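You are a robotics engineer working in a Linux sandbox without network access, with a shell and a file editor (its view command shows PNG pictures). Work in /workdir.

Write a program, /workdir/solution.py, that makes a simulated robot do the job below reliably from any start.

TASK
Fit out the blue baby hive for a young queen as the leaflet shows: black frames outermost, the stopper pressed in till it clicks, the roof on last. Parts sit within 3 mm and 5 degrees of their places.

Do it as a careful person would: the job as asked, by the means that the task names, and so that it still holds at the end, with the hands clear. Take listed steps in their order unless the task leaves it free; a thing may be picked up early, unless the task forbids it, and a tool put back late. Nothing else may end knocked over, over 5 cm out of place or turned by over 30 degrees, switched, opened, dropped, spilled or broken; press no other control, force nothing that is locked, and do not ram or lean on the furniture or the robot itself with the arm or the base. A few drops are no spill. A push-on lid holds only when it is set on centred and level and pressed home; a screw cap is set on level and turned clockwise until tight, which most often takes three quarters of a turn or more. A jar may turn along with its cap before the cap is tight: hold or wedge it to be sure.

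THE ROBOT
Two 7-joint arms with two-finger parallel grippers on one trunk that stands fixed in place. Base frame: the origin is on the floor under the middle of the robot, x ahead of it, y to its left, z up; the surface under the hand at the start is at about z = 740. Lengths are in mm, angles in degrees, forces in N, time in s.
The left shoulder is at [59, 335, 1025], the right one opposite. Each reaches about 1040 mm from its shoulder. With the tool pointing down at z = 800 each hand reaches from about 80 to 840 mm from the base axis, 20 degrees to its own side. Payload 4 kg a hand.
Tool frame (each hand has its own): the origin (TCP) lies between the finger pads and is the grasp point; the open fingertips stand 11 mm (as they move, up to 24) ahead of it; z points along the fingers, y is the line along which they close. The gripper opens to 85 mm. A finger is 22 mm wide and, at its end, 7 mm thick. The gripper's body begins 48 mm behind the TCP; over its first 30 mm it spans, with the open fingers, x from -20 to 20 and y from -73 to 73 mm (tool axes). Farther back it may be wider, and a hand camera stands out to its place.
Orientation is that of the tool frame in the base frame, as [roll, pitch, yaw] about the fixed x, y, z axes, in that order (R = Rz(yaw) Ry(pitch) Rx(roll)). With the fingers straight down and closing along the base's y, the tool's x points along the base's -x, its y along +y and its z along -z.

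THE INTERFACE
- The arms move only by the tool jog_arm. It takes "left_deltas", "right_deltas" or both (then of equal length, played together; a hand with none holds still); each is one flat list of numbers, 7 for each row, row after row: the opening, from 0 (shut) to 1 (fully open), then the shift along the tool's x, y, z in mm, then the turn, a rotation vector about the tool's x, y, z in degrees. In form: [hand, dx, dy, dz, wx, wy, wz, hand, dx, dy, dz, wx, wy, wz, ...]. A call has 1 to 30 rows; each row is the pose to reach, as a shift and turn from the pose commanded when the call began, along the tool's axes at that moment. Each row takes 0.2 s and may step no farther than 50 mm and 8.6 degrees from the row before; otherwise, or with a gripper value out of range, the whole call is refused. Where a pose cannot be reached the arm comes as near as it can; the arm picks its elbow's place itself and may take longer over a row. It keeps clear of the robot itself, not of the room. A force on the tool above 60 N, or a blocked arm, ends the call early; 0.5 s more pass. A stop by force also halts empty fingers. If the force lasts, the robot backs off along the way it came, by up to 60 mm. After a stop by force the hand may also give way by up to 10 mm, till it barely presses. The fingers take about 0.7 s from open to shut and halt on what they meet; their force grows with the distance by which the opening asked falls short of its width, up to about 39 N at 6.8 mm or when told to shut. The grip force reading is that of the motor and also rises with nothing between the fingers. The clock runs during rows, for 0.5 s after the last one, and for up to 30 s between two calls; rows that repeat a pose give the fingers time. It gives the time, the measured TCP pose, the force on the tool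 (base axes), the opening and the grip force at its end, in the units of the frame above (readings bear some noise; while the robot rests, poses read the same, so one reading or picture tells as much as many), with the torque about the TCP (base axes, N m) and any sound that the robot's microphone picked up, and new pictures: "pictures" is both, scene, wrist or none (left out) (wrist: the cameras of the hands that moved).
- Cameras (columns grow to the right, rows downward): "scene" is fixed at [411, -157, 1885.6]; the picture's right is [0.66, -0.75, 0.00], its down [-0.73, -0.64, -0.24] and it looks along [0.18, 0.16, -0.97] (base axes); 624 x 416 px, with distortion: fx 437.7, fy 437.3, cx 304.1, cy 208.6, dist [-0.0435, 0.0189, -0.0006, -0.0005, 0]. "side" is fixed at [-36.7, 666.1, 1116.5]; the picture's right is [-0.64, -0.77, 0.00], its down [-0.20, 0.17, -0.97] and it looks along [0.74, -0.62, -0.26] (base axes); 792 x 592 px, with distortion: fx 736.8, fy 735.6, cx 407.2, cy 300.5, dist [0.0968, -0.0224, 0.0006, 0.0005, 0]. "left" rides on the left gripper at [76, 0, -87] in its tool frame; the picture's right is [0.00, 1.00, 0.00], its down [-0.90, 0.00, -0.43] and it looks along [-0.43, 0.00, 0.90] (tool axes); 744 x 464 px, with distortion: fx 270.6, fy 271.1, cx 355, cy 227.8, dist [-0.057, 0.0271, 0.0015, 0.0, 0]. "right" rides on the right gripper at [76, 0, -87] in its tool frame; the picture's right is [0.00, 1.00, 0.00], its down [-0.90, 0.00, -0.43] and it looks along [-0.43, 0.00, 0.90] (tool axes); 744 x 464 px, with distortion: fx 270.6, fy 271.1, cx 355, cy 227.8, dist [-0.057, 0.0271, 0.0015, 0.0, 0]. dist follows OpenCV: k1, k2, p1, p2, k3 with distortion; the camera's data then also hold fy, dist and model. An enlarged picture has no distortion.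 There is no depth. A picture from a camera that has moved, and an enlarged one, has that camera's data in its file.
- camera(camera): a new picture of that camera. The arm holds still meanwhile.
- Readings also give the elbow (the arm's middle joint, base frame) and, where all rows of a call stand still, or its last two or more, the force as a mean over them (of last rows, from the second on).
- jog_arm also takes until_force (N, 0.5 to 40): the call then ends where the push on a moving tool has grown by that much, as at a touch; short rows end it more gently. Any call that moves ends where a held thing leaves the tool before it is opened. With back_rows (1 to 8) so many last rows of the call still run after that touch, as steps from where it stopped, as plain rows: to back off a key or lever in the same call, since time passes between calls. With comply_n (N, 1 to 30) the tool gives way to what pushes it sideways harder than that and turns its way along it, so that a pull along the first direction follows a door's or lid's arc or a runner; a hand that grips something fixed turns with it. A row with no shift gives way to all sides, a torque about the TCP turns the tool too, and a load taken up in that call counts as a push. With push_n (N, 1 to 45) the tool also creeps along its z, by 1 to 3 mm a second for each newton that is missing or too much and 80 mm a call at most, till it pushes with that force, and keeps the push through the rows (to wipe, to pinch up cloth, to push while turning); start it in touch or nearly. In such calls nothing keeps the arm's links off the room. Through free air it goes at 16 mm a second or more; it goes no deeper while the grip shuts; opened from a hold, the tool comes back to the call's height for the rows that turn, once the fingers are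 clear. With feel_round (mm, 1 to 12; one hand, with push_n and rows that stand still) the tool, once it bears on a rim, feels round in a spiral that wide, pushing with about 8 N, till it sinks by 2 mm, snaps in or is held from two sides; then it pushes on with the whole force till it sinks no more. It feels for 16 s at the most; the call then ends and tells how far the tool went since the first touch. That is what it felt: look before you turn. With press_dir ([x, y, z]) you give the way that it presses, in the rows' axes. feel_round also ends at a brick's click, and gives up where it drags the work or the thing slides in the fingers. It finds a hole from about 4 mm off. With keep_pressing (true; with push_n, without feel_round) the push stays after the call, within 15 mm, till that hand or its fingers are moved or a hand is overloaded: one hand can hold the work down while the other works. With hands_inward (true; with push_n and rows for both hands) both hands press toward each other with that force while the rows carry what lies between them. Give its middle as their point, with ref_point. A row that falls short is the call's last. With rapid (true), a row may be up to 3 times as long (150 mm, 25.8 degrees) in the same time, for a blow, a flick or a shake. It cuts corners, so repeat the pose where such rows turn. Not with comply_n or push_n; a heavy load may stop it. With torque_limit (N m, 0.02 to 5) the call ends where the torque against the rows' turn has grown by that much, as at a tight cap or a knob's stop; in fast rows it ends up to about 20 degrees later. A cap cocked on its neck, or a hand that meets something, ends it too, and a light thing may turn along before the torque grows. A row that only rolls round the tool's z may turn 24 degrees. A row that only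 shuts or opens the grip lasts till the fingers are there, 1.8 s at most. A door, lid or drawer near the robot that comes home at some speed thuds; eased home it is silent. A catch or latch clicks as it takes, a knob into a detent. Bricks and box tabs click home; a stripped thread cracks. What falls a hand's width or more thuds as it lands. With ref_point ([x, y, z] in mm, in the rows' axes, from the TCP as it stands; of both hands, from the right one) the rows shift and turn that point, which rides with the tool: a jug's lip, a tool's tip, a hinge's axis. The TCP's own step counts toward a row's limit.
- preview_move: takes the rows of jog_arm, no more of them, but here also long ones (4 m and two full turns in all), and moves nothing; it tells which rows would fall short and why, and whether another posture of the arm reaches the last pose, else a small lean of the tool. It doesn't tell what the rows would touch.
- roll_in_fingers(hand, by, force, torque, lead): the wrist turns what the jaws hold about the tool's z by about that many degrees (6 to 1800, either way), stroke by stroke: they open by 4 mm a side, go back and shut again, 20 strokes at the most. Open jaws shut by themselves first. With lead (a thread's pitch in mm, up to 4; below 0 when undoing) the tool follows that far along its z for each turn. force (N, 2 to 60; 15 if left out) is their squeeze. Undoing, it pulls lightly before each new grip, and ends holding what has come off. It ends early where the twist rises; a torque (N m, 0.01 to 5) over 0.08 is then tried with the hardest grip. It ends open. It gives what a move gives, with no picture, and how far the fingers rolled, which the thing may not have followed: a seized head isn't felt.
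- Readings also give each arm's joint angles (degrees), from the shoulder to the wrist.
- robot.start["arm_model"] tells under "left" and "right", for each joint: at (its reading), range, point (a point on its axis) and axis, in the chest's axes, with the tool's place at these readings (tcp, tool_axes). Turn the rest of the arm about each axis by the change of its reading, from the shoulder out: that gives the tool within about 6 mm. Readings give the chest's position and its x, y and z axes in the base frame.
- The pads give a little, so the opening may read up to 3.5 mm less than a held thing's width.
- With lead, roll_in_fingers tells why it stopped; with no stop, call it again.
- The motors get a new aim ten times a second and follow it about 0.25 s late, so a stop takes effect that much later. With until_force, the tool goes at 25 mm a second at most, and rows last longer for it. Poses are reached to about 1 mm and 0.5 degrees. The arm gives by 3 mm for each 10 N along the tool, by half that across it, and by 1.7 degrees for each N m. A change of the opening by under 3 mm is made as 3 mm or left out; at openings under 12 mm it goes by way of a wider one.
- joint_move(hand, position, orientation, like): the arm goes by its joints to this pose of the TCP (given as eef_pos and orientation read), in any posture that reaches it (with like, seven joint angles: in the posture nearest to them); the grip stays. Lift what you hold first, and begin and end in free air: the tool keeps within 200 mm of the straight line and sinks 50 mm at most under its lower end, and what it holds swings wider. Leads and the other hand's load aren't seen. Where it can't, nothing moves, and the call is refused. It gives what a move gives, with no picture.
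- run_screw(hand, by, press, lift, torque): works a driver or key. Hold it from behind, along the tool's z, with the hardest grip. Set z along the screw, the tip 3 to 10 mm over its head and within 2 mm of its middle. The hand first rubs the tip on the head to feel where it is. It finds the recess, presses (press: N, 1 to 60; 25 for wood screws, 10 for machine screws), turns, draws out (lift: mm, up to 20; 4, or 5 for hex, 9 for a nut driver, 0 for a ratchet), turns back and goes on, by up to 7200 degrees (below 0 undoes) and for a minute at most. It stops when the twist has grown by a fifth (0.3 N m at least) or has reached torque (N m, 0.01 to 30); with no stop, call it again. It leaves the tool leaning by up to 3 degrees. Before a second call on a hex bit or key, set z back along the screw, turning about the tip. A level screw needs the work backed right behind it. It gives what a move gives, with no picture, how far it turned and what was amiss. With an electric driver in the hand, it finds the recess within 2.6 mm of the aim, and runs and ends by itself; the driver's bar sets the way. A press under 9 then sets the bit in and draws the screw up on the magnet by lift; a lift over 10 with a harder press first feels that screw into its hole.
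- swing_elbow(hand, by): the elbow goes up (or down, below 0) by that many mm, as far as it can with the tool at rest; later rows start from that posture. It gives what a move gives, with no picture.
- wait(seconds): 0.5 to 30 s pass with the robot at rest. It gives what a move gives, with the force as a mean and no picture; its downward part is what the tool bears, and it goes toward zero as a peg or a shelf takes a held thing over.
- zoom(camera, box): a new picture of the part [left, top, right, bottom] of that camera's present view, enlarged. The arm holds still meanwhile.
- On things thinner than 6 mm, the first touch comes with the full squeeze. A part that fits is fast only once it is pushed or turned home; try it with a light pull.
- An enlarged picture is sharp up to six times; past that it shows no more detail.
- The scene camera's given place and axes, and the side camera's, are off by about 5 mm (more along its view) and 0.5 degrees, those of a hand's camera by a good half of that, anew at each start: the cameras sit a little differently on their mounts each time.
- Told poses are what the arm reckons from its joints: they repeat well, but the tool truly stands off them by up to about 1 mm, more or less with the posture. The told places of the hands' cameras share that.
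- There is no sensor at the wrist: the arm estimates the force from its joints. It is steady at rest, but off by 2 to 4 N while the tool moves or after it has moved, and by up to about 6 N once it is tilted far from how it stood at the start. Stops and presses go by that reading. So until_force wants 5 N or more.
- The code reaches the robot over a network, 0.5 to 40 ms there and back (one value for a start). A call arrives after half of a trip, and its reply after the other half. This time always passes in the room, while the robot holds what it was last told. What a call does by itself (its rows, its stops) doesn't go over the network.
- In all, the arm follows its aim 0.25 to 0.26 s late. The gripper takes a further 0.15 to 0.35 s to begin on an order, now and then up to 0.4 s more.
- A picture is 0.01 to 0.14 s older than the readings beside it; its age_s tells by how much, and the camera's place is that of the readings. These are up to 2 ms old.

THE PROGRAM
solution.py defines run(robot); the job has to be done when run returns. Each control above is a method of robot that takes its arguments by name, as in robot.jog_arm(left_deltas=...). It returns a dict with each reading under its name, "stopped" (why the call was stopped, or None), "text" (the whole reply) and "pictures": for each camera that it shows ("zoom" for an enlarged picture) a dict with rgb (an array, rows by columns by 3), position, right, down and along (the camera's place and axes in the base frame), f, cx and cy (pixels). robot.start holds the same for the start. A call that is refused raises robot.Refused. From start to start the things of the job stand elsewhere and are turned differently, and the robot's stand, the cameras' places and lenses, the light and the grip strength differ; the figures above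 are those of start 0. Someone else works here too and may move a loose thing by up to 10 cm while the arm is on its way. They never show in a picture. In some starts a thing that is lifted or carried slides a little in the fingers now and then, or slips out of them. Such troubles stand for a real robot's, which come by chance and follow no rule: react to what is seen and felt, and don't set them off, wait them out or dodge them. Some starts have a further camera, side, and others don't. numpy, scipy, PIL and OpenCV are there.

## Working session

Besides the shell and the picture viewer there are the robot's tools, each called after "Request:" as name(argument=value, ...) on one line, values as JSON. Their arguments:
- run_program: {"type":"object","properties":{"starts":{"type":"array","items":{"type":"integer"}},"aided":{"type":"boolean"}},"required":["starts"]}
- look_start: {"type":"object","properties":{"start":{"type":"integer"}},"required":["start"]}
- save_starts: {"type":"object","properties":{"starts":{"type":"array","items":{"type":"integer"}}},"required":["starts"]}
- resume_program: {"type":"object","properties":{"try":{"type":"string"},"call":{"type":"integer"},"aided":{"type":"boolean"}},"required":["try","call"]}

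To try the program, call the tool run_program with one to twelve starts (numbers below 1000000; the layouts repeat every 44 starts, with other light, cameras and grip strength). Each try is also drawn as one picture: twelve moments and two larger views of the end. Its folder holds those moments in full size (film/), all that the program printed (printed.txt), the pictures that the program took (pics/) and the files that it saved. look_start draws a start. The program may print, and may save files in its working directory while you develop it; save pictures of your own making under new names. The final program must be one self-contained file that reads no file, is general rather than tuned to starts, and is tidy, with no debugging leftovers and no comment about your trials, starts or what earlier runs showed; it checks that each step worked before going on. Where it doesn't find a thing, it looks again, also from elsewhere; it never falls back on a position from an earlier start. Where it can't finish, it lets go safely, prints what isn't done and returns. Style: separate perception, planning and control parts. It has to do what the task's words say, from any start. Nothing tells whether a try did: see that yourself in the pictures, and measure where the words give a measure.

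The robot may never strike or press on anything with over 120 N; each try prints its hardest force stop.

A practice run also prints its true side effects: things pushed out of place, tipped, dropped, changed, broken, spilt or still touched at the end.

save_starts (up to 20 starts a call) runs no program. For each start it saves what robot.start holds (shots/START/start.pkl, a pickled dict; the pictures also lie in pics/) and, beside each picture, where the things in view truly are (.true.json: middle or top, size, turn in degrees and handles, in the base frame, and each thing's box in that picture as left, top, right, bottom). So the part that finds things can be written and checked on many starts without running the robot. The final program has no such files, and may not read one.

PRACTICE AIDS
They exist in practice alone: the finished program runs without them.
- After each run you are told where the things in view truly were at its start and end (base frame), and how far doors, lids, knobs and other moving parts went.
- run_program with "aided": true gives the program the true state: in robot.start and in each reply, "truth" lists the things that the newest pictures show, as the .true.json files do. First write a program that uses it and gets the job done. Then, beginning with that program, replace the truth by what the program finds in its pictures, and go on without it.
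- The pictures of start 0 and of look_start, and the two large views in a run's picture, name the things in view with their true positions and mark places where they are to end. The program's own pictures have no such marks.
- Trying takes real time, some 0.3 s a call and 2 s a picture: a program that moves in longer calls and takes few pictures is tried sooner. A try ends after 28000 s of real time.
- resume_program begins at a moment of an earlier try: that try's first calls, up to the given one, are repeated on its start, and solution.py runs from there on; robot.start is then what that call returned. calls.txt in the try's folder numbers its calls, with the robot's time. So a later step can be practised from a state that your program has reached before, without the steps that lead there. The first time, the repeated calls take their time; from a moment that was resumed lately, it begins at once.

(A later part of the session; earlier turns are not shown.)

Request:
run_program(starts=[20,21,22,23,24,25,26,27,28,29,30,31])

```text
start 20: the program ran to its end; ended at 940 s after 586 calls; force stops 0; side effects: none; picture: runs/038_start20/film.png
truly, at the start (base frame, mm): baby hive middle [685.0, -18.0, 797.0], turned -86.0 degrees; queen excluder middle [591.0, 327.0, 796.0], turned -87.0 degrees; feeder middle [588.0, 395.0, 796.0], turned -87.0 degrees; fondant block middle [637.0, 175.0, 784.0], turned -87.0 degrees; entrance slide middle [627.0, 256.0, 774.0], turned -87.0 degrees; fondant block middle [567.0, 172.0, 784.0], turned -87.0 degrees; vent slide middle [557.0, 253.0, 774.0], turned -87.0 degrees; foundation frame middle [748.0, 340.0, 800.0], turned -87.0 degrees; comb frame middle [746.0, 390.0, 800.0], turned -87.0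 degrees; comb frame middle [753.0, 240.0, 800.0], turned -87.0 degrees; comb frame middle [755.0, 190.0, 800.0], turned -87.0 degrees; foundation frame middle [750.0, 290.0, 800.0], turned -87.0 degrees; inner cover middle [609.0, -308.0, 759.0], turned -96.0 degrees; hive roof middle [764.0, -348.0, 777.0], turned -96.0 degrees; feed hole stopper middle [595.0, -458.0, 757.0], turned -96.0 degrees
truly, at the end (base frame, mm): baby hive middle [685.0, -18.0, 797.0], turned -85.0 degrees; queen excluder middle [702.0, -91.0, 798.0], turned -85.0 degrees; feeder middle [704.0, -117.0, 798.0], turned -85.0 degrees; fondant block middle [682.0, -120.0, 790.0], turned -84.0 degrees; entrance slide middle [614.0, 36.0, 779.0], turned -85.0 degrees; fondant block middle [726.0, -114.0, 790.0], turned -85.0 degrees; vent slide middle [624.0, -83.0, 779.0], turned -85.0 degrees; foundation frame middle [688.0, 77.0, 804.0], turned -86.0 degrees; comb frame middle [691.0, 41.0, 804.0], turned -85.0 degrees; comb frame middle [694.0, 6.0, 804.0], turned -85.0 degrees; comb frame middle [697.0, -30.0, 804.0], turned -85.0 degrees; foundation frame middle [700.0, -66.0, 804.0], turned -85.0 degrees; inner cover middle [697.0, -18.0, 858.0], turned -86.0 degrees; hive roof middle [696.0, -18.0, 872.0], turned -85.0 degrees; feed hole stopper middle [704.0, -111.0, 857.0], turned -101.0 degrees
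Done: the hive is fitted out.

start 21: the program ran to its end; ended at 882 s after 543 calls; force stops 0; side effects: none; picture: runs/038_start21/film.png
truly, at the start (base frame, mm): baby hive middle [739.0, -15.0, 797.0], turned -83.0 degrees; queen excluder middle [596.0, 340.0, 796.0], turned -91.0 degrees; feeder middle [597.0, 408.0, 796.0], turned -91.0 degrees; fondant block middle [633.0, 185.0, 784.0], turned -91.0 degrees; entrance slide middle [628.0, 267.0, 774.0], turned -91.0 degrees; fondant block middle [563.0, 186.0, 784.0], turned -91.0 degrees; vent slide middle [558.0, 269.0, 774.0], turned -91.0 degrees; foundation frame middle [754.0, 343.0, 800.0], turned -91.0 degrees; comb frame middle [755.0, 393.0, 800.0], turned -91.0 degrees; comb frame middle [752.0, 244.0, 800.0], turned -91.0 degrees; comb frame middle [751.0, 194.0, 800.0], turned -91.0 degrees; foundation frame middle [753.0, 294.0, 800.0], turned -91.0 degrees; inner cover middle [588.0, -312.0, 759.0], turned -94.0 degrees; hive roof middle [744.0, -349.0, 777.0], turned -94.0 degrees; feed hole stopper middle [577.0, -463.0, 757.0], turned -94.0 degrees; roof board middle [674.0, -343.0, 744.0], turned -94.0 degrees
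truly, at the end (base frame, mm): baby hive middle [716.0, -15.0, 797.0], turned -87.0 degrees; queen excluder middle [732.0, -89.0, 798.0], turned -87.0 degrees; feeder middle [733.0, -115.0, 798.0], turned -88.0 degrees; fondant block middle [713.0, -116.0, 790.0], turned -87.0 degrees; entrance slide middle [647.0, 40.0, 779.0], turned -87.0 degrees; fondant block middle [756.0, -115.0, 790.0], turned -88.0 degrees; vent slide middle [654.0, -79.0, 779.0], turned -87.0 degrees; foundation frame middle [721.0, 79.0, 804.0], turned -87.0 degrees; comb frame middle [725.0, 8.0, 804.0], turned -87.0 degrees; comb frame middle [724.0, 45.0, 804.0], turned -87.0 degrees; comb frame middle [728.0, -28.0, 804.0], turned -87.0 degrees; foundation frame middle [729.0, -64.0, 804.0], turned -87.0 degrees; inner cover middle [728.0, -16.0, 858.0], turned -87.0 degrees; hive roof middle [727.0, -16.0, 872.0], turned -86.0 degrees; feed hole stopper middle [733.0, -109.0, 857.0], turned -104.0 degrees; roof board middle [674.0, -343.0, 744.0], turned -94.0 degrees
Done: the hive is fitted out.

start 22: the program ran to its end; ended at 941 s after 578 calls; force stops 0; side effects: none; picture: runs/038_start22/film.png
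truly, at the start (base frame, mm): baby hive middle [695.0, -31.0, 797.0], turned -68.0 degrees; queen excluder middle [609.0, 333.0, 796.0], turned -92.0 degrees; feeder middle [612.0, 401.0, 796.0], turned -92.0 degrees; fondant block middle [643.0, 178.0, 784.0], turned -92.0 degrees; entrance slide middle [639.0, 260.0, 774.0], turned -92.0 degrees; fondant block middle [573.0, 180.0, 784.0], turned -92.0 degrees; vent slide middle [570.0, 263.0, 774.0], turned -92.0 degrees; foundation frame middle [767.0, 333.0, 800.0], turned -92.0 degrees; comb frame middle [769.0, 383.0, 800.0], turned -92.0 degrees; comb frame middle [763.0, 233.0, 800.0], turned -92.0 degrees; comb frame middle [761.0, 183.0, 800.0], turned -92.0 degrees; foundation frame middle [765.0, 283.0, 800.0], turned -92.0 degrees; inner cover middle [582.0, -320.0, 759.0], turned -90.0 degrees; hive roof middle [740.0, -344.0, 777.0], turned -90.0 degrees; feed hole stopper middle [583.0, -471.0, 757.0], turned -90.0 degrees
truly, at the end (base frame, mm): baby hive middle [695.0, -30.0, 797.0], turned -77.0 degrees; queen excluder middle [722.0, -99.0, 798.0], turned -77.0 degrees; feeder middle [729.0, -125.0, 798.0], turned -77.0 degrees; fondant block middle [706.0, -130.0, 790.0], turned -78.0 degrees; entrance slide middle [618.0, 14.0, 779.0], turned -77.0 degrees; fondant block middle [751.0, -120.0, 790.0], turned -78.0 degrees; vent slide middle [645.0, -103.0, 779.0], turned -77.0 degrees; foundation frame middle [684.0, 65.0, 804.0], turned -77.0 degrees; comb frame middle [693.0, 30.0, 804.0], turned -77.0 degrees; comb frame middle [701.0, -6.0, 804.0], turned -77.0 degrees; comb frame middle [709.0, -40.0, 804.0], turned -77.0 degrees; foundation frame middle [718.0, -76.0, 804.0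], turned -77.0 degrees; inner cover middle [706.0, -27.0, 858.0], turned -77.0 degrees; hive roof middle [706.0, -27.0, 872.0], turned -77.0 degrees; feed hole stopper middle [727.0, -118.0, 857.0], turned -95.0 degrees; roof board middle [670.0, -344.0, 744.0], turned -90.0 degrees
Done: the hive is fitted out.

start 23: the program ran to its end; ended at 936 s after 568 calls; force stops 0; side effects: none; picture: runs/038_start23/film.png
truly, at the start (base frame, mm): baby hive middle [668.0, -15.0, 797.0], turned -106.0 degrees; queen excluder middle [588.0, 338.0, 796.0], turned -90.0 degrees; feeder middle [588.0, 406.0, 796.0], turned -90.0 degrees; fondant block middle [628.0, 184.0, 784.0], turned -90.0 degrees; entrance slide middle [621.0, 266.0, 774.0], turned -90.0 degrees; fondant block middle [558.0, 184.0, 784.0], turned -90.0 degrees; vent slide middle [551.0, 266.0, 774.0], turned -90.0 degrees; foundation frame middle [746.0, 344.0, 800.0], turned -90.0 degrees; comb frame middle [746.0, 394.0, 800.0], turned -90.0 degrees; comb frame middle [746.0, 244.0, 800.0], turned -90.0 degrees; comb frame middle [746.0, 194.0, 800.0], turned -90.0 degrees; foundation frame middle [746.0, 294.0, 800.0], turned -90.0 degrees; inner cover middle [603.0, -338.0, 759.0], turned -98.0 degrees; hive roof middle [756.0, -385.0, 777.0], turned -98.0 degrees; feed hole stopper middle [581.0, -487.0, 757.0], turned -98.0 degrees; comb board middle [668.0, 294.0, 787.0], turned -90.0 degrees
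truly, at the end (base frame, mm): baby hive middle [669.0, -15.0, 797.0], turned -106.0 degrees; queen excluder middle [658.0, -89.0, 798.0], turned -106.0 degrees; feeder middle [651.0, -113.0, 798.0], turned -106.0 degrees; fondant block middle [631.0, -107.0, 790.0], turned -105.0 degrees; entrance slide middle [622.0, 61.0, 779.0], turned -106.0 degrees; fondant block middle [671.0, -119.0, 790.0], turned -107.0 degrees; vent slide middle [589.0, -54.0, 779.0], turned -106.0 degrees; foundation frame middle [706.0, 73.0, 804.0], turned -106.0 degrees; comb frame middle [676.0, -31.0, 804.0], turned -106.0 degrees; comb frame middle [696.0, 39.0, 804.0], turned -106.0 degrees; comb frame middle [685.0, 4.0, 804.0], turned -106.0 degrees; foundation frame middle [665.0, -65.0, 804.0], turned -107.0 degrees; inner cover middle [679.0, -19.0, 858.0], turned -106.0 degrees; hive roof middle [679.0, -18.0, 872.0], turned -106.0 degrees; feed hole stopper middle [653.0, -109.0, 857.0], turned -104.0 degrees; comb board middle [668.0, 294.0, 787.0], turned -90.0 degrees
Done: the hive is fitted out.

start 24: the program ran to its end; ended at 1055 s after 628 calls; force stops 0; side effects: none; picture: runs/038_start24/film.png
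truly, at the start (base frame, mm): baby hive middle [727.0, -37.0, 797.0], turned -98.0 degrees; queen excluder middle [596.0, 335.0, 796.0], turned -89.0 degrees; feeder middle [595.0, 404.0, 796.0], turned -89.0 degrees; fondant block middle [638.0, 182.0, 784.0], turned -89.0 degrees; entrance slide middle [630.0, 264.0, 774.0], turned -89.0 degrees; fondant block middle [568.0, 181.0, 784.0], turned -89.0 degrees; vent slide middle [560.0, 263.0, 774.0], turned -89.0 degrees; foundation frame middle [754.0, 344.0, 800.0], turned -89.0 degrees; comb frame middle [753.0, 394.0, 800.0], turned -89.0 degrees; comb frame middle [755.0, 244.0, 800.0], turned -89.0 degrees; comb frame middle [756.0, 194.0, 800.0], turned -89.0 degrees; foundation frame middle [755.0, 294.0, 800.0], turned -89.0 degrees; inner cover middle [599.0, -353.0, 759.0], turned -89.0 degrees; hive roof middle [757.0, -376.0, 777.0], turned -89.0 degrees; feed hole stopper middle [601.0, -504.0, 757.0], turned -89.0 degrees
truly, at the end (base frame, mm): baby hive middle [699.0, 19.0, 797.0], turned -98.0 degrees; queen excluder middle [699.0, -56.0, 798.0], turned -98.0 degrees; feeder middle [697.0, -81.0, 798.0], turned -98.0 degrees; fondant block middle [674.0, -79.0, 790.0], turned -99.0 degrees; entrance slide middle [642.0, 86.0, 779.0], turned -98.0 degrees; fondant block middle [719.0, -84.0, 790.0], turned -96.0 degrees; vent slide middle [626.0, -31.0, 779.0], turned -98.0 degrees; foundation frame middle [722.0, 111.0, 804.0], turned -98.0 degrees; comb frame middle [708.0, 4.0, 804.0], turned -98.0 degrees; comb frame middle [717.0, 75.0, 804.0], turned -98.0 degrees; comb frame middle [713.0, 40.0, 804.0], turned -98.0 degrees; foundation frame middle [703.0, -31.0, 804.0], turned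 -98.0 degrees; inner cover middle [710.0, 17.0, 858.0], turned -98.0 degrees; hive roof middle [711.0, 17.0, 872.0], turned -98.0 degrees; feed hole stopper middle [696.0, -77.0, 857.0], turned -97.0 degrees; roof board middle [687.0, -377.0, 744.0], turned -89.0 degrees
the inner cover slipped out of the fingers
Done: the hive is fitted out.

start 25: the program ran to its end; ended at 931 s after 580 calls; force stops 0; side effects: none; picture: runs/038_start25/film.png
truly, at the start (base frame, mm): baby hive middle [756.0, -6.0, 797.0], turned -114.0 degrees; queen excluder middle [599.0, 345.0, 796.0], turned -89.0 degrees; feeder middle [598.0, 413.0, 796.0], turned -89.0 degrees; fondant block middle [642.0, 192.0, 784.0], turned -89.0 degrees; entrance slide middle [634.0, 274.0, 774.0], turned -89.0 degrees; fondant block middle [572.0, 191.0, 784.0], turned -89.0 degrees; vent slide middle [564.0, 273.0, 774.0], turned -89.0 degrees; foundation frame middle [757.0, 354.0, 800.0], turned -89.0 degrees; comb frame middle [756.0, 404.0, 800.0], turned -89.0 degrees; comb frame middle [759.0, 254.0, 800.0], turned -89.0 degrees; comb frame middle [760.0, 204.0, 800.0], turned -89.0 degrees; foundation frame middle [758.0, 304.0, 800.0], turned -89.0 degrees; inner cover middle [626.0, -353.0, 759.0], turned -101.0 degrees; hive roof middle [777.0, -406.0, 777.0], turned -101.0 degrees; feed hole stopper middle [598.0, -501.0, 757.0], turned -101.0 degrees; comb board middle [680.0, 303.0, 787.0], turned -89.0 degrees
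truly, at the end (base frame, mm): baby hive middle [654.0, -18.0, 797.0], turned -112.0 degrees; queen excluder middle [636.0, -91.0, 798.0], turned -112.0 degrees; feeder middle [627.0, -115.0, 798.0], turned -111.0 degrees; fondant block middle [606.0, -107.0, 790.0], turned -111.0 degrees; entrance slide middle [615.0, 62.0, 779.0], turned -112.0 degrees; fondant block middle [648.0, -124.0, 790.0], turned -111.0 degrees; vent slide middle [571.0, -49.0, 779.0], turned -112.0 degrees; foundation frame middle [700.0, 65.0, 804.0], turned -112.0 degrees; comb frame middle [660.0, -34.0, 804.0], turned -112.0 degrees; comb frame middle [687.0, 32.0, 804.0], turned -112.0 degrees; comb frame middle [673.0, -1.0, 804.0], turned -112.0 degrees; foundation frame middle [646.0, -67.0, 804.0], turned -112.0 degrees; inner cover middle [664.0, -22.0, 858.0], turned -112.0 degrees; hive roof middle [666.0, -23.0, 872.0], turned -112.0 degrees; feed hole stopper middle [629.0, -108.0, 857.0], turned -104.0 degrees
Done: the hive is fitted out.

start 26: the program ran to its end; ended at 1177 s after 693 calls; force stops 0; side effects: none; picture: runs/038_start26/film.png
truly, at the start (base frame, mm): baby hive middle [703.0, -54.0, 797.0], turned -70.0 degrees; queen excluder middle [593.0, 345.0, 796.0], turned -89.0 degrees; feeder middle [592.0, 413.0, 796.0], turned -89.0 degrees; fondant block middle [637.0, 192.0, 784.0], turned -89.0 degrees; entrance slide middle [628.0, 274.0, 774.0], turned -89.0 degrees; fondant block middle [567.0, 191.0, 784.0], turned -89.0 degrees; vent slide middle [558.0, 273.0, 774.0], turned -89.0 degrees; foundation frame middle [751.0, 355.0, 800.0], turned -89.0 degrees; comb frame middle [750.0, 405.0, 800.0], turned -89.0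 degrees; comb frame middle [753.0, 255.0, 800.0], turned -89.0 degrees; comb frame middle [755.0, 205.0, 800.0], turned -89.0 degrees; foundation frame middle [752.0, 305.0, 800.0], turned -89.0 degrees; inner cover middle [607.0, -344.0, 759.0], turned -91.0 degrees; hive roof middle [764.0, -371.0, 777.0], turned -91.0 degrees; feed hole stopper middle [604.0, -495.0, 757.0], turned -91.0 degrees; roof board middle [694.0, -370.0, 744.0], turned -91.0 degrees
truly, at the end (base frame, mm): baby hive middle [673.0, -55.0, 797.0], turned -74.0 degrees; queen excluder middle [705.0, -123.0, 798.0], turned -74.0 degrees; feeder middle [712.0, -148.0, 798.0], turned -74.0 degrees; fondant block middle [692.0, -154.0, 790.0], turned -73.0 degrees; entrance slide middle [593.0, -17.0, 779.0], turned -74.0 degrees; fondant block middle [733.0, -140.0, 790.0], turned -74.0 degrees; vent slide middle [627.0, -131.0, 779.0], turned -74.0 degrees; foundation frame middle [657.0, 39.0, 804.0], turned -73.0 degrees; comb frame middle [677.0, -29.0, 804.0], turned -74.0 degrees; comb frame middle [688.0, -64.0, 804.0], turned -74.0 degrees; comb frame middle [667.0, 4.0, 804.0], turned -74.0 degrees; foundation frame middle [698.0, -99.0, 804.0], turned -74.0 degrees; inner cover middle [685.0, -53.0, 858.0], turned -74.0 degrees; hive roof middle [684.0, -52.0, 872.0], turned -73.0 degrees; feed hole stopper middle [712.0, -143.0, 857.0], turned -100.0 degrees; comb board middle [674.0, 303.0, 787.0], turned -89.0 degrees
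the fondant block slipped out of the fingers
the comb frame slipped out of the fingers
Done: the hive is fitted out.

start 27: the program ran to its end; ended at 865 s after 531 calls; force stops 0; side effects: none; picture: runs/038_start27/film.png
truly, at the start (base frame, mm): baby hive middle [675.0, -10.0, 797.0], turned -96.0 degrees; queen excluder middle [593.0, 328.0, 796.0], turned -89.0 degrees; feeder middle [592.0, 397.0, 796.0], turned -89.0 degrees; fondant block middle [637.0, 176.0, 784.0], turned -89.0 degrees; entrance slide middle [628.0, 258.0, 774.0], turned -89.0 degrees; fondant block middle [567.0, 174.0, 784.0], turned -89.0 degrees; vent slide middle [558.0, 256.0, 774.0], turned -89.0 degrees; foundation frame middle [751.0, 339.0, 800.0], turned -89.0 degrees; comb frame middle [750.0, 389.0, 800.0], turned -89.0 degrees; comb frame middle [754.0, 239.0, 800.0], turned -89.0 degrees; comb frame middle [755.0, 189.0, 800.0], turned -89.0 degrees; foundation frame middle [752.0, 289.0, 800.0], turned -89.0 degrees; inner cover middle [602.0, -304.0, 759.0], turned -99.0 degrees; hive roof middle [754.0, -354.0, 777.0], turned -99.0 degrees; feed hole stopper middle [578.0, -453.0, 757.0], turned -99.0 degrees; comb board middle [674.0, 287.0, 787.0], turned -89.0 degrees
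truly, at the end (base frame, mm): baby hive middle [676.0, -10.0, 797.0], turned -96.0 degrees; queen excluder middle [679.0, -84.0, 798.0], turned -96.0 degrees; feeder middle [677.0, -111.0, 798.0], turned -96.0 degrees; fondant block middle [656.0, -108.0, 790.0], turned -96.0 degrees; entrance slide middle [616.0, 56.0, 779.0], turned -96.0 degrees; fondant block middle [698.0, -114.0, 790.0], turned -95.0 degrees; vent slide middle [604.0, -62.0, 779.0], turned -96.0 degrees; foundation frame middle [682.0, -60.0, 804.0], turned -96.0 degrees; comb frame middle [692.0, 47.0, 804.0], turned -96.0 degrees; comb frame middle [689.0, 12.0, 804.0], turned -96.0 degrees; comb frame middle [686.0, -24.0, 804.0], turned -96.0 degrees; foundation frame middle [697.0, 83.0, 804.0], turned -96.0 degrees; inner cover middle [687.0, -10.0, 858.0], turned -96.0 degrees; hive roof middle [688.0, -12.0, 872.0], turned -96.0 degrees; feed hole stopper middle [677.0, -104.0, 857.0], turned -102.0 degrees
Done: the hive is fitted out.

start 28: the program ran to its end; ended at 942 s after 578 calls; force stops 0; side effects: none; picture: runs/038_start28/film.png
truly, at the start (base frame, mm): baby hive middle [699.0, -27.0, 797.0], turned -88.0 degrees; queen excluder middle [595.0, 327.0, 796.0], turned -91.0 degrees; feeder middle [596.0, 396.0, 796.0], turned -91.0 degrees; fondant block middle [632.0, 173.0, 784.0], turned -91.0 degrees; entrance slide middle [627.0, 255.0, 774.0], turned -91.0 degrees; fondant block middle [563.0, 174.0, 784.0], turned -91.0 degrees; vent slide middle [557.0, 256.0, 774.0], turned -91.0 degrees; foundation frame middle [753.0, 331.0, 800.0], turned -91.0 degrees; comb frame middle [754.0, 381.0, 800.0], turned -91.0 degrees; comb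 frame middle [751.0, 231.0, 800.0], turned -91.0 degrees; comb frame middle [751.0, 181.0, 800.0], turned -91.0 degrees; foundation frame middle [752.0, 281.0, 800.0], turned -91.0 degrees; inner cover middle [597.0, -320.0, 759.0], turned -90.0 degrees; hive roof middle [755.0, -345.0, 777.0], turned -90.0 degrees; feed hole stopper middle [597.0, -471.0, 757.0], turned -90.0 degrees; comb board middle [674.0, 282.0, 787.0], turned -91.0 degrees
truly, at the end (base frame, mm): baby hive middle [699.0, -27.0, 797.0], turned -88.0 degrees; queen excluder middle [712.0, -100.0, 798.0], turned -88.0 degrees; feeder middle [713.0, -126.0, 798.0], turned -88.0 degrees; fondant block middle [690.0, -127.0, 790.0], turned -88.0 degrees; entrance slide middle [631.0, 31.0, 779.0], turned -88.0 degrees; fondant block middle [736.0, -125.0, 790.0], turned -90.0 degrees; vent slide middle [635.0, -88.0, 779.0], turned -88.0 degrees; foundation frame middle [707.0, 68.0, 804.0], turned -88.0 degrees; comb frame middle [710.0, -3.0, 804.0], turned -88.0 degrees; comb frame middle [709.0, 33.0, 804.0], turned -88.0 degrees; comb frame middle [710.0, -39.0, 804.0], turned -88.0 degrees; foundation frame middle [711.0, -75.0, 804.0], turned -88.0 degrees; inner cover middle [710.0, -27.0, 858.0], turned -89.0 degrees; hive roof middle [711.0, -26.0, 872.0], turned -88.0 degrees; feed hole stopper middle [712.0, -121.0, 857.0], turned -94.0 degrees
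Done: the hive is fitted out.

start 29: the program ran to its end; ended at 1024 s after 637 calls; force stops 0; side effects: none; picture: runs/038_start29/film.png
truly, at the start (base frame, mm): baby hive middle [678.0, -30.0, 797.0], turned -71.0 degrees; queen excluder middle [616.0, 336.0, 796.0], turned -89.0 degrees; feeder middle [615.0, 404.0, 796.0], turned -89.0 degrees; fondant block middle [657.0, 182.0, 784.0], turned -89.0 degrees; entrance slide middle [650.0, 264.0, 774.0], turned -89.0 degrees; fondant block middle [587.0, 182.0, 784.0], turned -89.0 degrees; vent slide middle [580.0, 264.0, 774.0], turned -89.0 degrees; foundation frame middle [774.0, 344.0, 800.0], turned -89.0 degrees; comb frame middle [773.0, 394.0, 800.0], turned -89.0 degrees; comb frame middle [775.0, 244.0, 800.0], turned -89.0 degrees; comb frame middle [775.0, 194.0, 800.0], turned -89.0 degrees; foundation frame middle [774.0, 294.0, 800.0], turned -89.0 degrees; inner cover middle [591.0, -339.0, 759.0], turned -87.0 degrees; hive roof middle [750.0, -357.0, 777.0], turned -87.0 degrees; feed hole stopper middle [598.0, -490.0, 757.0], turned -87.0 degrees; comb board middle [696.0, 293.0, 787.0], turned -89.0 degrees
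truly, at the end (base frame, mm): baby hive middle [731.0, -38.0, 797.0], turned -82.0 degrees; queen excluder middle [753.0, -110.0, 798.0], turned -82.0 degrees; feeder middle [757.0, -135.0, 798.0], turned -81.0 degrees; fondant block middle [737.0, -138.0, 790.0], turned -82.0 degrees; entrance slide middle [658.0, 11.0, 779.0], turned -82.0 degrees; fondant block middle [778.0, -131.0, 790.0], turned -82.0 degrees; vent slide middle [675.0, -107.0, 779.0], turned -82.0 degrees; foundation frame middle [728.0, 57.0, 804.0], turned -82.0 degrees; comb frame middle [733.0, 21.0, 804.0], turned -82.0 degrees; comb frame middle [744.0, -50.0, 804.0], turned -82.0 degrees; comb frame middle [738.0, -14.0, 804.0], turned -82.0 degrees; foundation frame middle [749.0, -85.0, 804.0], turned -82.0 degrees; inner cover middle [743.0, -37.0, 858.0], turned -82.0 degrees; hive roof middle [742.0, -37.0, 872.0], turned 98.0 degrees; feed hole stopper middle [756.0, -130.0, 857.0], turned -85.0 degrees; roof board middle [680.0, -360.0, 744.0], turned -87.0 degrees
Done: the hive is fitted out.

start 30: the program ran to its end; ended at 869 s after 547 calls; force stops 0; side effects: none; picture: runs/038_start30/film.png
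truly, at the start (base frame, mm): baby hive middle [676.0, -7.0, 797.0], turned -92.0 degrees; queen excluder middle [604.0, 329.0, 796.0], turned -89.0 degrees; feeder middle [602.0, 398.0, 796.0], turned -89.0 degrees; fondant block middle [648.0, 177.0, 784.0], turned -89.0 degrees; entrance slide middle [639.0, 259.0, 774.0], turned -89.0 degrees; fondant block middle [578.0, 175.0, 784.0], turned -89.0 degrees; vent slide middle [569.0, 257.0, 774.0], turned -89.0 degrees; foundation frame middle [762.0, 340.0, 800.0], turned -89.0 degrees; comb frame middle [760.0, 390.0, 800.0], turned -89.0 degrees; comb frame middle [764.0, 240.0, 800.0], turned -89.0 degrees; comb frame middle [765.0, 190.0, 800.0], turned -89.0 degrees; foundation frame middle [763.0, 290.0, 800.0], turned -89.0 degrees; inner cover middle [594.0, -345.0, 759.0], turned -81.0 degrees; hive roof middle [753.0, -344.0, 777.0], turned -81.0 degrees; feed hole stopper middle [617.0, -494.0, 757.0], turned -81.0 degrees; comb board middle [685.0, 288.0, 787.0], turned -89.0 degrees
truly, at the end (base frame, mm): baby hive middle [676.0, -7.0, 797.0], turned -92.0 degrees; queen excluder middle [685.0, -82.0, 798.0], turned -92.0 degrees; feeder middle [684.0, -106.0, 798.0], turned -92.0 degrees; fondant block middle [663.0, -106.0, 790.0], turned -92.0 degrees; entrance slide middle [612.0, 54.0, 779.0], turned -92.0 degrees; fondant block middle [707.0, -107.0, 790.0], turned -94.0 degrees; vent slide middle [608.0, -65.0, 779.0], turned -92.0 degrees; foundation frame middle [686.0, -56.0, 804.0], turned -92.0 degrees; comb frame middle [688.0, 16.0, 804.0], turned -92.0 degrees; comb frame middle [689.0, 52.0, 804.0], turned -92.0 degrees; comb frame middle [687.0, -21.0, 804.0], turned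 -92.0 degrees; foundation frame middle [690.0, 87.0, 804.0], turned -92.0 degrees; inner cover middle [687.0, -8.0, 858.0], turned -92.0 degrees; hive roof middle [686.0, -8.0, 872.0], turned 88.0 degrees; feed hole stopper middle [683.0, -102.0, 857.0], turned -86.0 degrees; roof board middle [684.0, -355.0, 744.0], turned -81.0 degrees
Done: the hive is fitted out.

start 31: the program ran to its end; ended at 706 s after 291 calls; force stops 0; side effects: hive feeder on the floor; picture: runs/038_start31/film.png
truly, at the start (base frame, mm): baby hive middle [764.0, -67.0, 797.0], turned -115.0 degrees; queen excluder middle [602.0, 337.0, 796.0], turned -88.0 degrees; feeder middle [599.0, 405.0, 796.0], turned -88.0 degrees; fondant block middle [648.0, 184.0, 784.0], turned -88.0 degrees; entrance slide middle [638.0, 266.0, 774.0], turned -88.0 degrees; fondant block middle [578.0, 182.0, 784.0], turned -88.0 degrees; vent slide middle [568.0, 263.0, 774.0], turned -88.0 degrees; foundation frame middle [760.0, 349.0, 800.0], turned -88.0 degrees; comb frame middle [758.0, 399.0, 800.0], turned -88.0 degrees; comb frame middle [763.0, 249.0, 800.0], turned -88.0 degrees; comb frame middle [765.0, 199.0, 800.0], turned -88.0 degrees; foundation frame middle [762.0, 299.0, 800.0], turned -88.0 degrees; inner cover middle [612.0, -353.0, 759.0], turned -94.0 degrees; hive roof middle [768.0, -389.0, 777.0], turned -94.0 degrees; feed hole stopper middle [602.0, -503.0, 757.0], turned -94.0 degrees
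truly, at the end (base frame, mm): baby hive middle [725.0, -70.0, 797.0], turned -94.0 degrees; queen excluder middle [730.0, -145.0, 798.0], turned -94.0 degrees; feeder middle [362.0, -986.0, 15.0], turned -178.0 degrees; fondant block middle [648.0, 184.0, 784.0], turned -88.0 degrees; entrance slide middle [638.0, 266.0, 774.0], turned -88.0 degrees; fondant block middle [578.0, 182.0, 784.0], turned -88.0 degrees; vent slide middle [568.0, 264.0, 774.0], turned -88.0 degrees; foundation frame middle [760.0, 349.0, 800.0], turned -88.0 degrees; comb frame middle [758.0, 399.0, 800.0], turned -88.0 degrees; comb frame middle [763.0, 249.0, 800.0], turned -88.0 degrees; comb frame middle [765.0, 199.0, 800.0], turned -88.0 degrees; foundation frame middle [762.0, 299.0, 800.0], turned -88.0 degrees; inner cover middle [612.0, -353.0, 759.0], turned -94.0 degrees; hive roof middle [768.0, -389.0, 777.0], turned -94.0 degrees; feed hole stopper middle [602.0, -503.0, 757.0], turned -94.0 degrees
the feeder slipped out of the fingers
the feeder slipped out of the fingers
Not done: feeder, fondant block, fondant block, black frame, comb frame, comb frame, comb frame, black frame, entrance slide, vent slide, inner cover, stopper, roof. Stopped because the feeder was not found.
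```

View /workdir/runs/038_start31/film.png

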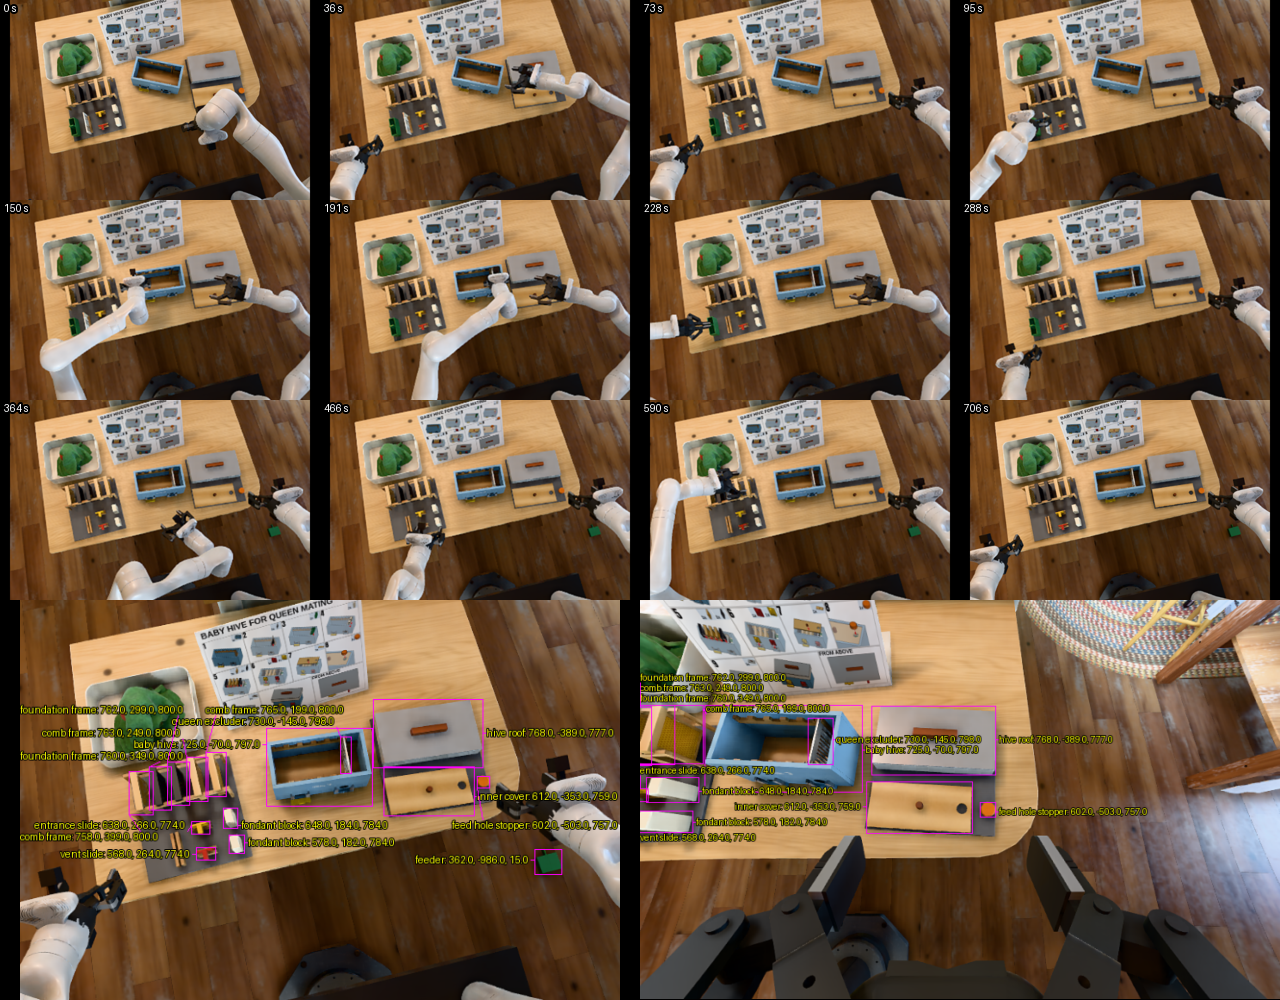

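```bash
cd /workdir; ls runs/038_start31 runs/038_start31/film; ls runs/038_start31/pics | head -5; ls runs/038_start31/pics | wc -l; sed -n 105,185p runs/038_start31/calls.txt | cut -c1-200
```

```text
runs/038_start31:
calls.txt
film
film.png
pics
printed.txt
solution.py

runs/038_start31/film:
00_0s.png
01_36s.png
02_73s.png
03_95s.png
04_150s.png
05_191s.png
06_228s.png
07_288s.png
08_364s.png
09_466s.png
10_590s.png
11_706s.png
000_left.json
000_left.png
000_right.json
000_right.png
000_scene.json
168
105 221.8 s jog_arm
106 224.1 s jog_arm
107 225.9 s jog_arm
108 227.8 s jog_arm
109 229.4 s jog_arm
110 231.4 s jog_arm
111 235.5 s jog_arm
112 236.5 s jog_arm
113 238.6 s jog_arm
114 241.6 s jog_arm
115 242.5 s jog_arm
116 242.6 s zoom
117 246.3 s jog_arm
118 247.2 s jog_arm
119 247.3 s zoom
120 251.1 s jog_arm
121 252.1 s jog_arm
122 252.1 s zoom
123 256.8 s jog_arm
124 257.8 s jog_arm
125 257.8 s zoom
126 272.7 s jog_arm
127 273.7 s jog_arm
128 273.7 s zoom
129 277.7 s jog_arm
130 278.6 s jog_arm
131 278.7 s zoom
132 282.4 s jog_arm
133 283.4 s jog_arm
134 283.4 s zoom
135 287.0 s jog_arm
136 287.9 s jog_arm
137 288.0 s zoom
138 298.1 s jog_arm
139 310.7 s joint_move
140 312.4 s jog_arm
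141 312.4 s zoom
142 314.3 s jog_arm
143 315.2 s jog_arm
144 315.2 s zoom
145 317.3 s jog_arm
146 319.6 s jog_arm
147 321.4 s jog_arm
148 323.5 s jog_arm
149 327.5 s jog_arm
150 328.4 s jog_arm
151 331.7 s jog_arm
152 338.1 s joint_move
153 340.0 s jog_arm
154 344.2 s jog_arm
155 345.1 s jog_arm
156 347.0 s jog_arm
157 351.0 s jog_arm
158 352.4 s jog_arm
159 353.3 s joint_move
160 355.1 s jog_arm
161 355.1 s zoom
162 358.8 s jog_arm
163 359.8 s jog_arm
164 359.8 s zoom
165 363.6 s jog_arm
166 364.5 s jog_arm
167 364.6 s zoom
168 368.1 s jog_arm
169 369.1 s jog_arm
170 369.1 s zoom
171 383.5 s jog_arm
172 384.4 s jog_arm
173 384.5 s zoom
174 388.3 s jog_arm
175 389.2 s jog_arm
176 389.2 s zoom
177 393.0 s jog_arm
178 394.0 s jog_arm
179 394.0 s zoom
180 397.6 s jog_arm
181 398.5 s jog_arm
182 398.5 s zoom
183 412.7 s jog_arm
184 413.7 s jog_arm
185 413.7 s zoom
```

```bash
cd /workdir; ls; ls runs | tail -20; md5sum solution.py dev/final_a.py; cat dev/err.py; ls runs/038_start31 runs/038_start20
```

```text
dev
g166.png
g279.png
g38.png
h_a.txt
h_b.txt
m.png
pics
runs
shots
solution.py
src
src_v1
src_v2
src_v3
src_v4
src_v5
start0
037_start138
037_start140
037_start141
037_start143
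037_start145
037_start146
037_start149
037_start151
038_start20
038_start21
038_start22
038_start23
038_start24
038_start25
038_start26
038_start27
038_start28
038_start29
038_start30
038_start31
99f1e960b529a2b3f0c55d5e5bcfd3b0  solution.py
99f1e960b529a2b3f0c55d5e5bcfd3b0  dev/final_a.py
"""err.py run... : errors of the parts in the hive frame from the last truths (aided runs); or - to parse pasted lines"""
import sys,re,glob,pickle,numpy as np
PL={'queen excluder':[(74.2,0,58)],'feeder':[(99.5,0,58)],'fondant block':[(99.5,22,49.5),(99.5,-22,49.5)],'entrance slide':[(-59,-76.4,39)],'vent slide':[(59,-76.4,39)],
 'foundation frame':[(-95,0,64.3),(49,0,64.3)],'comb frame':[(-59,0,64.3),(-23,0,64.3),(13,0,64.3)],'inner cover':[(0,0,117.8)],'hive roof':[(0,0,132)],'feed hole stopper':[(94,0,116.5)]}
def report(tag,T):
    h=[t for t in T if t[0]=='baby hive'][0]; best=None
    for dy in np.arange(-.5,.51,.1):
        a=np.radians(h[2]+dy); R=np.array([[np.cos(a),np.sin(a),0],[-np.sin(a),np.cos(a),0],[0,0,1]]); out=[]
        for n,c,yaw,*tilt in T:
            if n in PL:
                p=R@(np.array(c)-(h[1][0],h[1][1],740))+(0,-11,0); e=min((p-q for q in PL[n]),key=np.linalg.norm)
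                per=360 if n in('entrance slide','vent slide','inner cover') else 180
                out.append((n,e,0 if 'stopper' in n else (yaw-h[2]-dy+per/2)%per-per/2,tilt[0] if tilt else 0))
        s=sum(o[1]@o[1] for o in out)
        if best is None or s<best[0]: best=(s,out)
    out=best[1]; w=sorted(out,key=lambda o:-np.linalg.norm(o[1]))
    print(tag,len(out),'parts; worst',' | '.join('%s %.1f %s'%(o[0].split()[0],np.linalg.norm(o[1]),o[1].round(1)) for o in w[:3]),'| angle max %.1f tilt %s'%(max(abs(o[2]) for o in out),max(o[3] for o in out)))
    return out
if sys.argv[1]=='-':
    for line in sys.stdin:
        if 'middle' in line: report(line[:6],[(m[1].strip(),eval(m[2]),float(m[3])) for m in re.finditer(r'([a-z ]+) middle (\[.*?\]), turned (-?[\d.]+)',line)])
else:
  allo=[]
  for pat in sys.argv[1:]:
    for d in sorted(glob.glob('/workdir/runs/'+pat)):
        last={}
        with open(d+'/views.pkl','rb') as f:
            while True:
                try: r=pickle.load(f)
                except EOFError: break
                for n in {t['name'] for t in r['truth'] or []}:
                    L=[t for t in r['truth'] if t['name']==n]
                    if len(L)>=len(PL.get(n,[0])): last[n]=L
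        allo+=report(d[-8:],[(t['name'],t['centre'],t['yaw'],t['tilt']) for L in last.values() for t in L])
  for n in PL:
    e=np.array([o[1] for o in allo if o[0]==n]); print(n.ljust(18),e.mean(0).round(1),e.std(0).round(1),'max %.1f'%np.linalg.norm(e,axis=1).max())
runs/038_start20:
calls.txt
film
film.png
pics
printed.txt
solution.py

runs/038_start31:
calls.txt
film
film.png
pics
printed.txt
solution.py
```

```bash
cd /workdir; cat runs/038_start31/printed.txt | head -60; sed -n 100,175p runs/038_start31/calls.txt; ls runs/038_start31/pics | sed -n 1,400p | grep png | tr '\n' ' '
```

```text
the feeder slipped out of the fingers
the feeder slipped out of the fingers
Not done: feeder, fondant block, fondant block, black frame, comb frame, comb frame, comb frame, black frame, entrance slide, vent slide, inner cover, stopper, roof. Stopped because the feeder was not found.
100 216.7 s jog_arm
101 216.7 s zoom
102 218.5 s jog_arm
103 219.4 s jog_arm
104 219.5 s zoom
105 221.8 s jog_arm
106 224.1 s jog_arm
107 225.9 s jog_arm
108 227.8 s jog_arm
109 229.4 s jog_arm
110 231.4 s jog_arm
111 235.5 s jog_arm
112 236.5 s jog_arm
113 238.6 s jog_arm
114 241.6 s jog_arm
115 242.5 s jog_arm
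116 242.6 s zoom
117 246.3 s jog_arm
118 247.2 s jog_arm
119 247.3 s zoom
120 251.1 s jog_arm
121 252.1 s jog_arm
122 252.1 s zoom
123 256.8 s jog_arm
124 257.8 s jog_arm
125 257.8 s zoom
126 272.7 s jog_arm
127 273.7 s jog_arm
128 273.7 s zoom
129 277.7 s jog_arm
130 278.6 s jog_arm
131 278.7 s zoom
132 282.4 s jog_arm
133 283.4 s jog_arm
134 283.4 s zoom
135 287.0 s jog_arm
136 287.9 s jog_arm
137 288.0 s zoom
138 298.1 s jog_arm
139 310.7 s joint_move
140 312.4 s jog_arm
141 312.4 s zoom
142 314.3 s jog_arm
143 315.2 s jog_arm
144 315.2 s zoom
145 317.3 s jog_arm
146 319.6 s jog_arm
147 321.4 s jog_arm
148 323.5 s jog_arm
149 327.5 s jog_arm
150 328.4 s jog_arm
151 331.7 s jog_arm
152 338.1 s joint_move
153 340.0 s jog_arm
154 344.2 s jog_arm
155 345.1 s jog_arm
156 347.0 s jog_arm
157 351.0 s jog_arm
158 352.4 s jog_arm
159 353.3 s joint_move
160 355.1 s jog_arm
161 355.1 s zoom
162 358.8 s jog_arm
163 359.8 s jog_arm
164 359.8 s zoom
165 363.6 s jog_arm
166 364.5 s jog_arm
167 364.6 s zoom
168 368.1 s jog_arm
169 369.1 s jog_arm
170 369.1 s zoom
171 383.5 s jog_arm
172 384.4 s jog_arm
173 384.5 s zoom
174 388.3 s jog_arm
175 389.2 s jog_arm
000_left.png 000_right.png 000_scene.png 000_side.png 007_zoom.png 011_zoom.png 015_zoom.png 019_zoom.png 022_zoom.png 026_zoom.png 030_zoom.png 033_zoom.png 040_zoom.png 044_zoom.png 047_zoom.png 051_zoom.png 055_zoom.png 058_zoom.png 062_zoom.png 065_zoom.png 075_zoom.png 081_zoom.png 082_zoom.png 086_zoom.png 089_zoom.png 099_zoom.png 100_zoom.png 103_zoom.png 104_zoom.png 113_zoom.png 117_zoom.png 118_zoom.png 123_zoom.png 126_zoom.png 140_zoom.png 143_zoom.png 146_zoom.png 150_zoom.png 154_zoom.png 157_zoom.png 160_zoom.png 164_zoom.png 169_zoom.png 172_zoom.png 191_zoom.png 194_zoom.png 198_zoom.png 201_zoom.png 205_zoom.png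 208_zoom.png 211_zoom.png 214_zoom.png 218_zoom.png 221_zoom.png 224_zoom.png 227_zoom.png 231_zoom.png 236_zoom.png 239_zoom.png 243_zoom.png 246_zoom.png 249_zoom.png 253_zoom.png 256_zoom.png 261_zoom.png 264_zoom.png 267_zoom.png 270_zoom.png 274_zoom.png 279_zoom.png 282_zoom.png 285_zoom.png 291_zoom.png 294_zoom.png 297_zoom.png 300_zoom.png 304_zoom.png 309_zoom.png 312_zoom.png 315_zoom.png 319_zoom.png 322_zoom.png 325_zoom.png 328_zoom.png 
```

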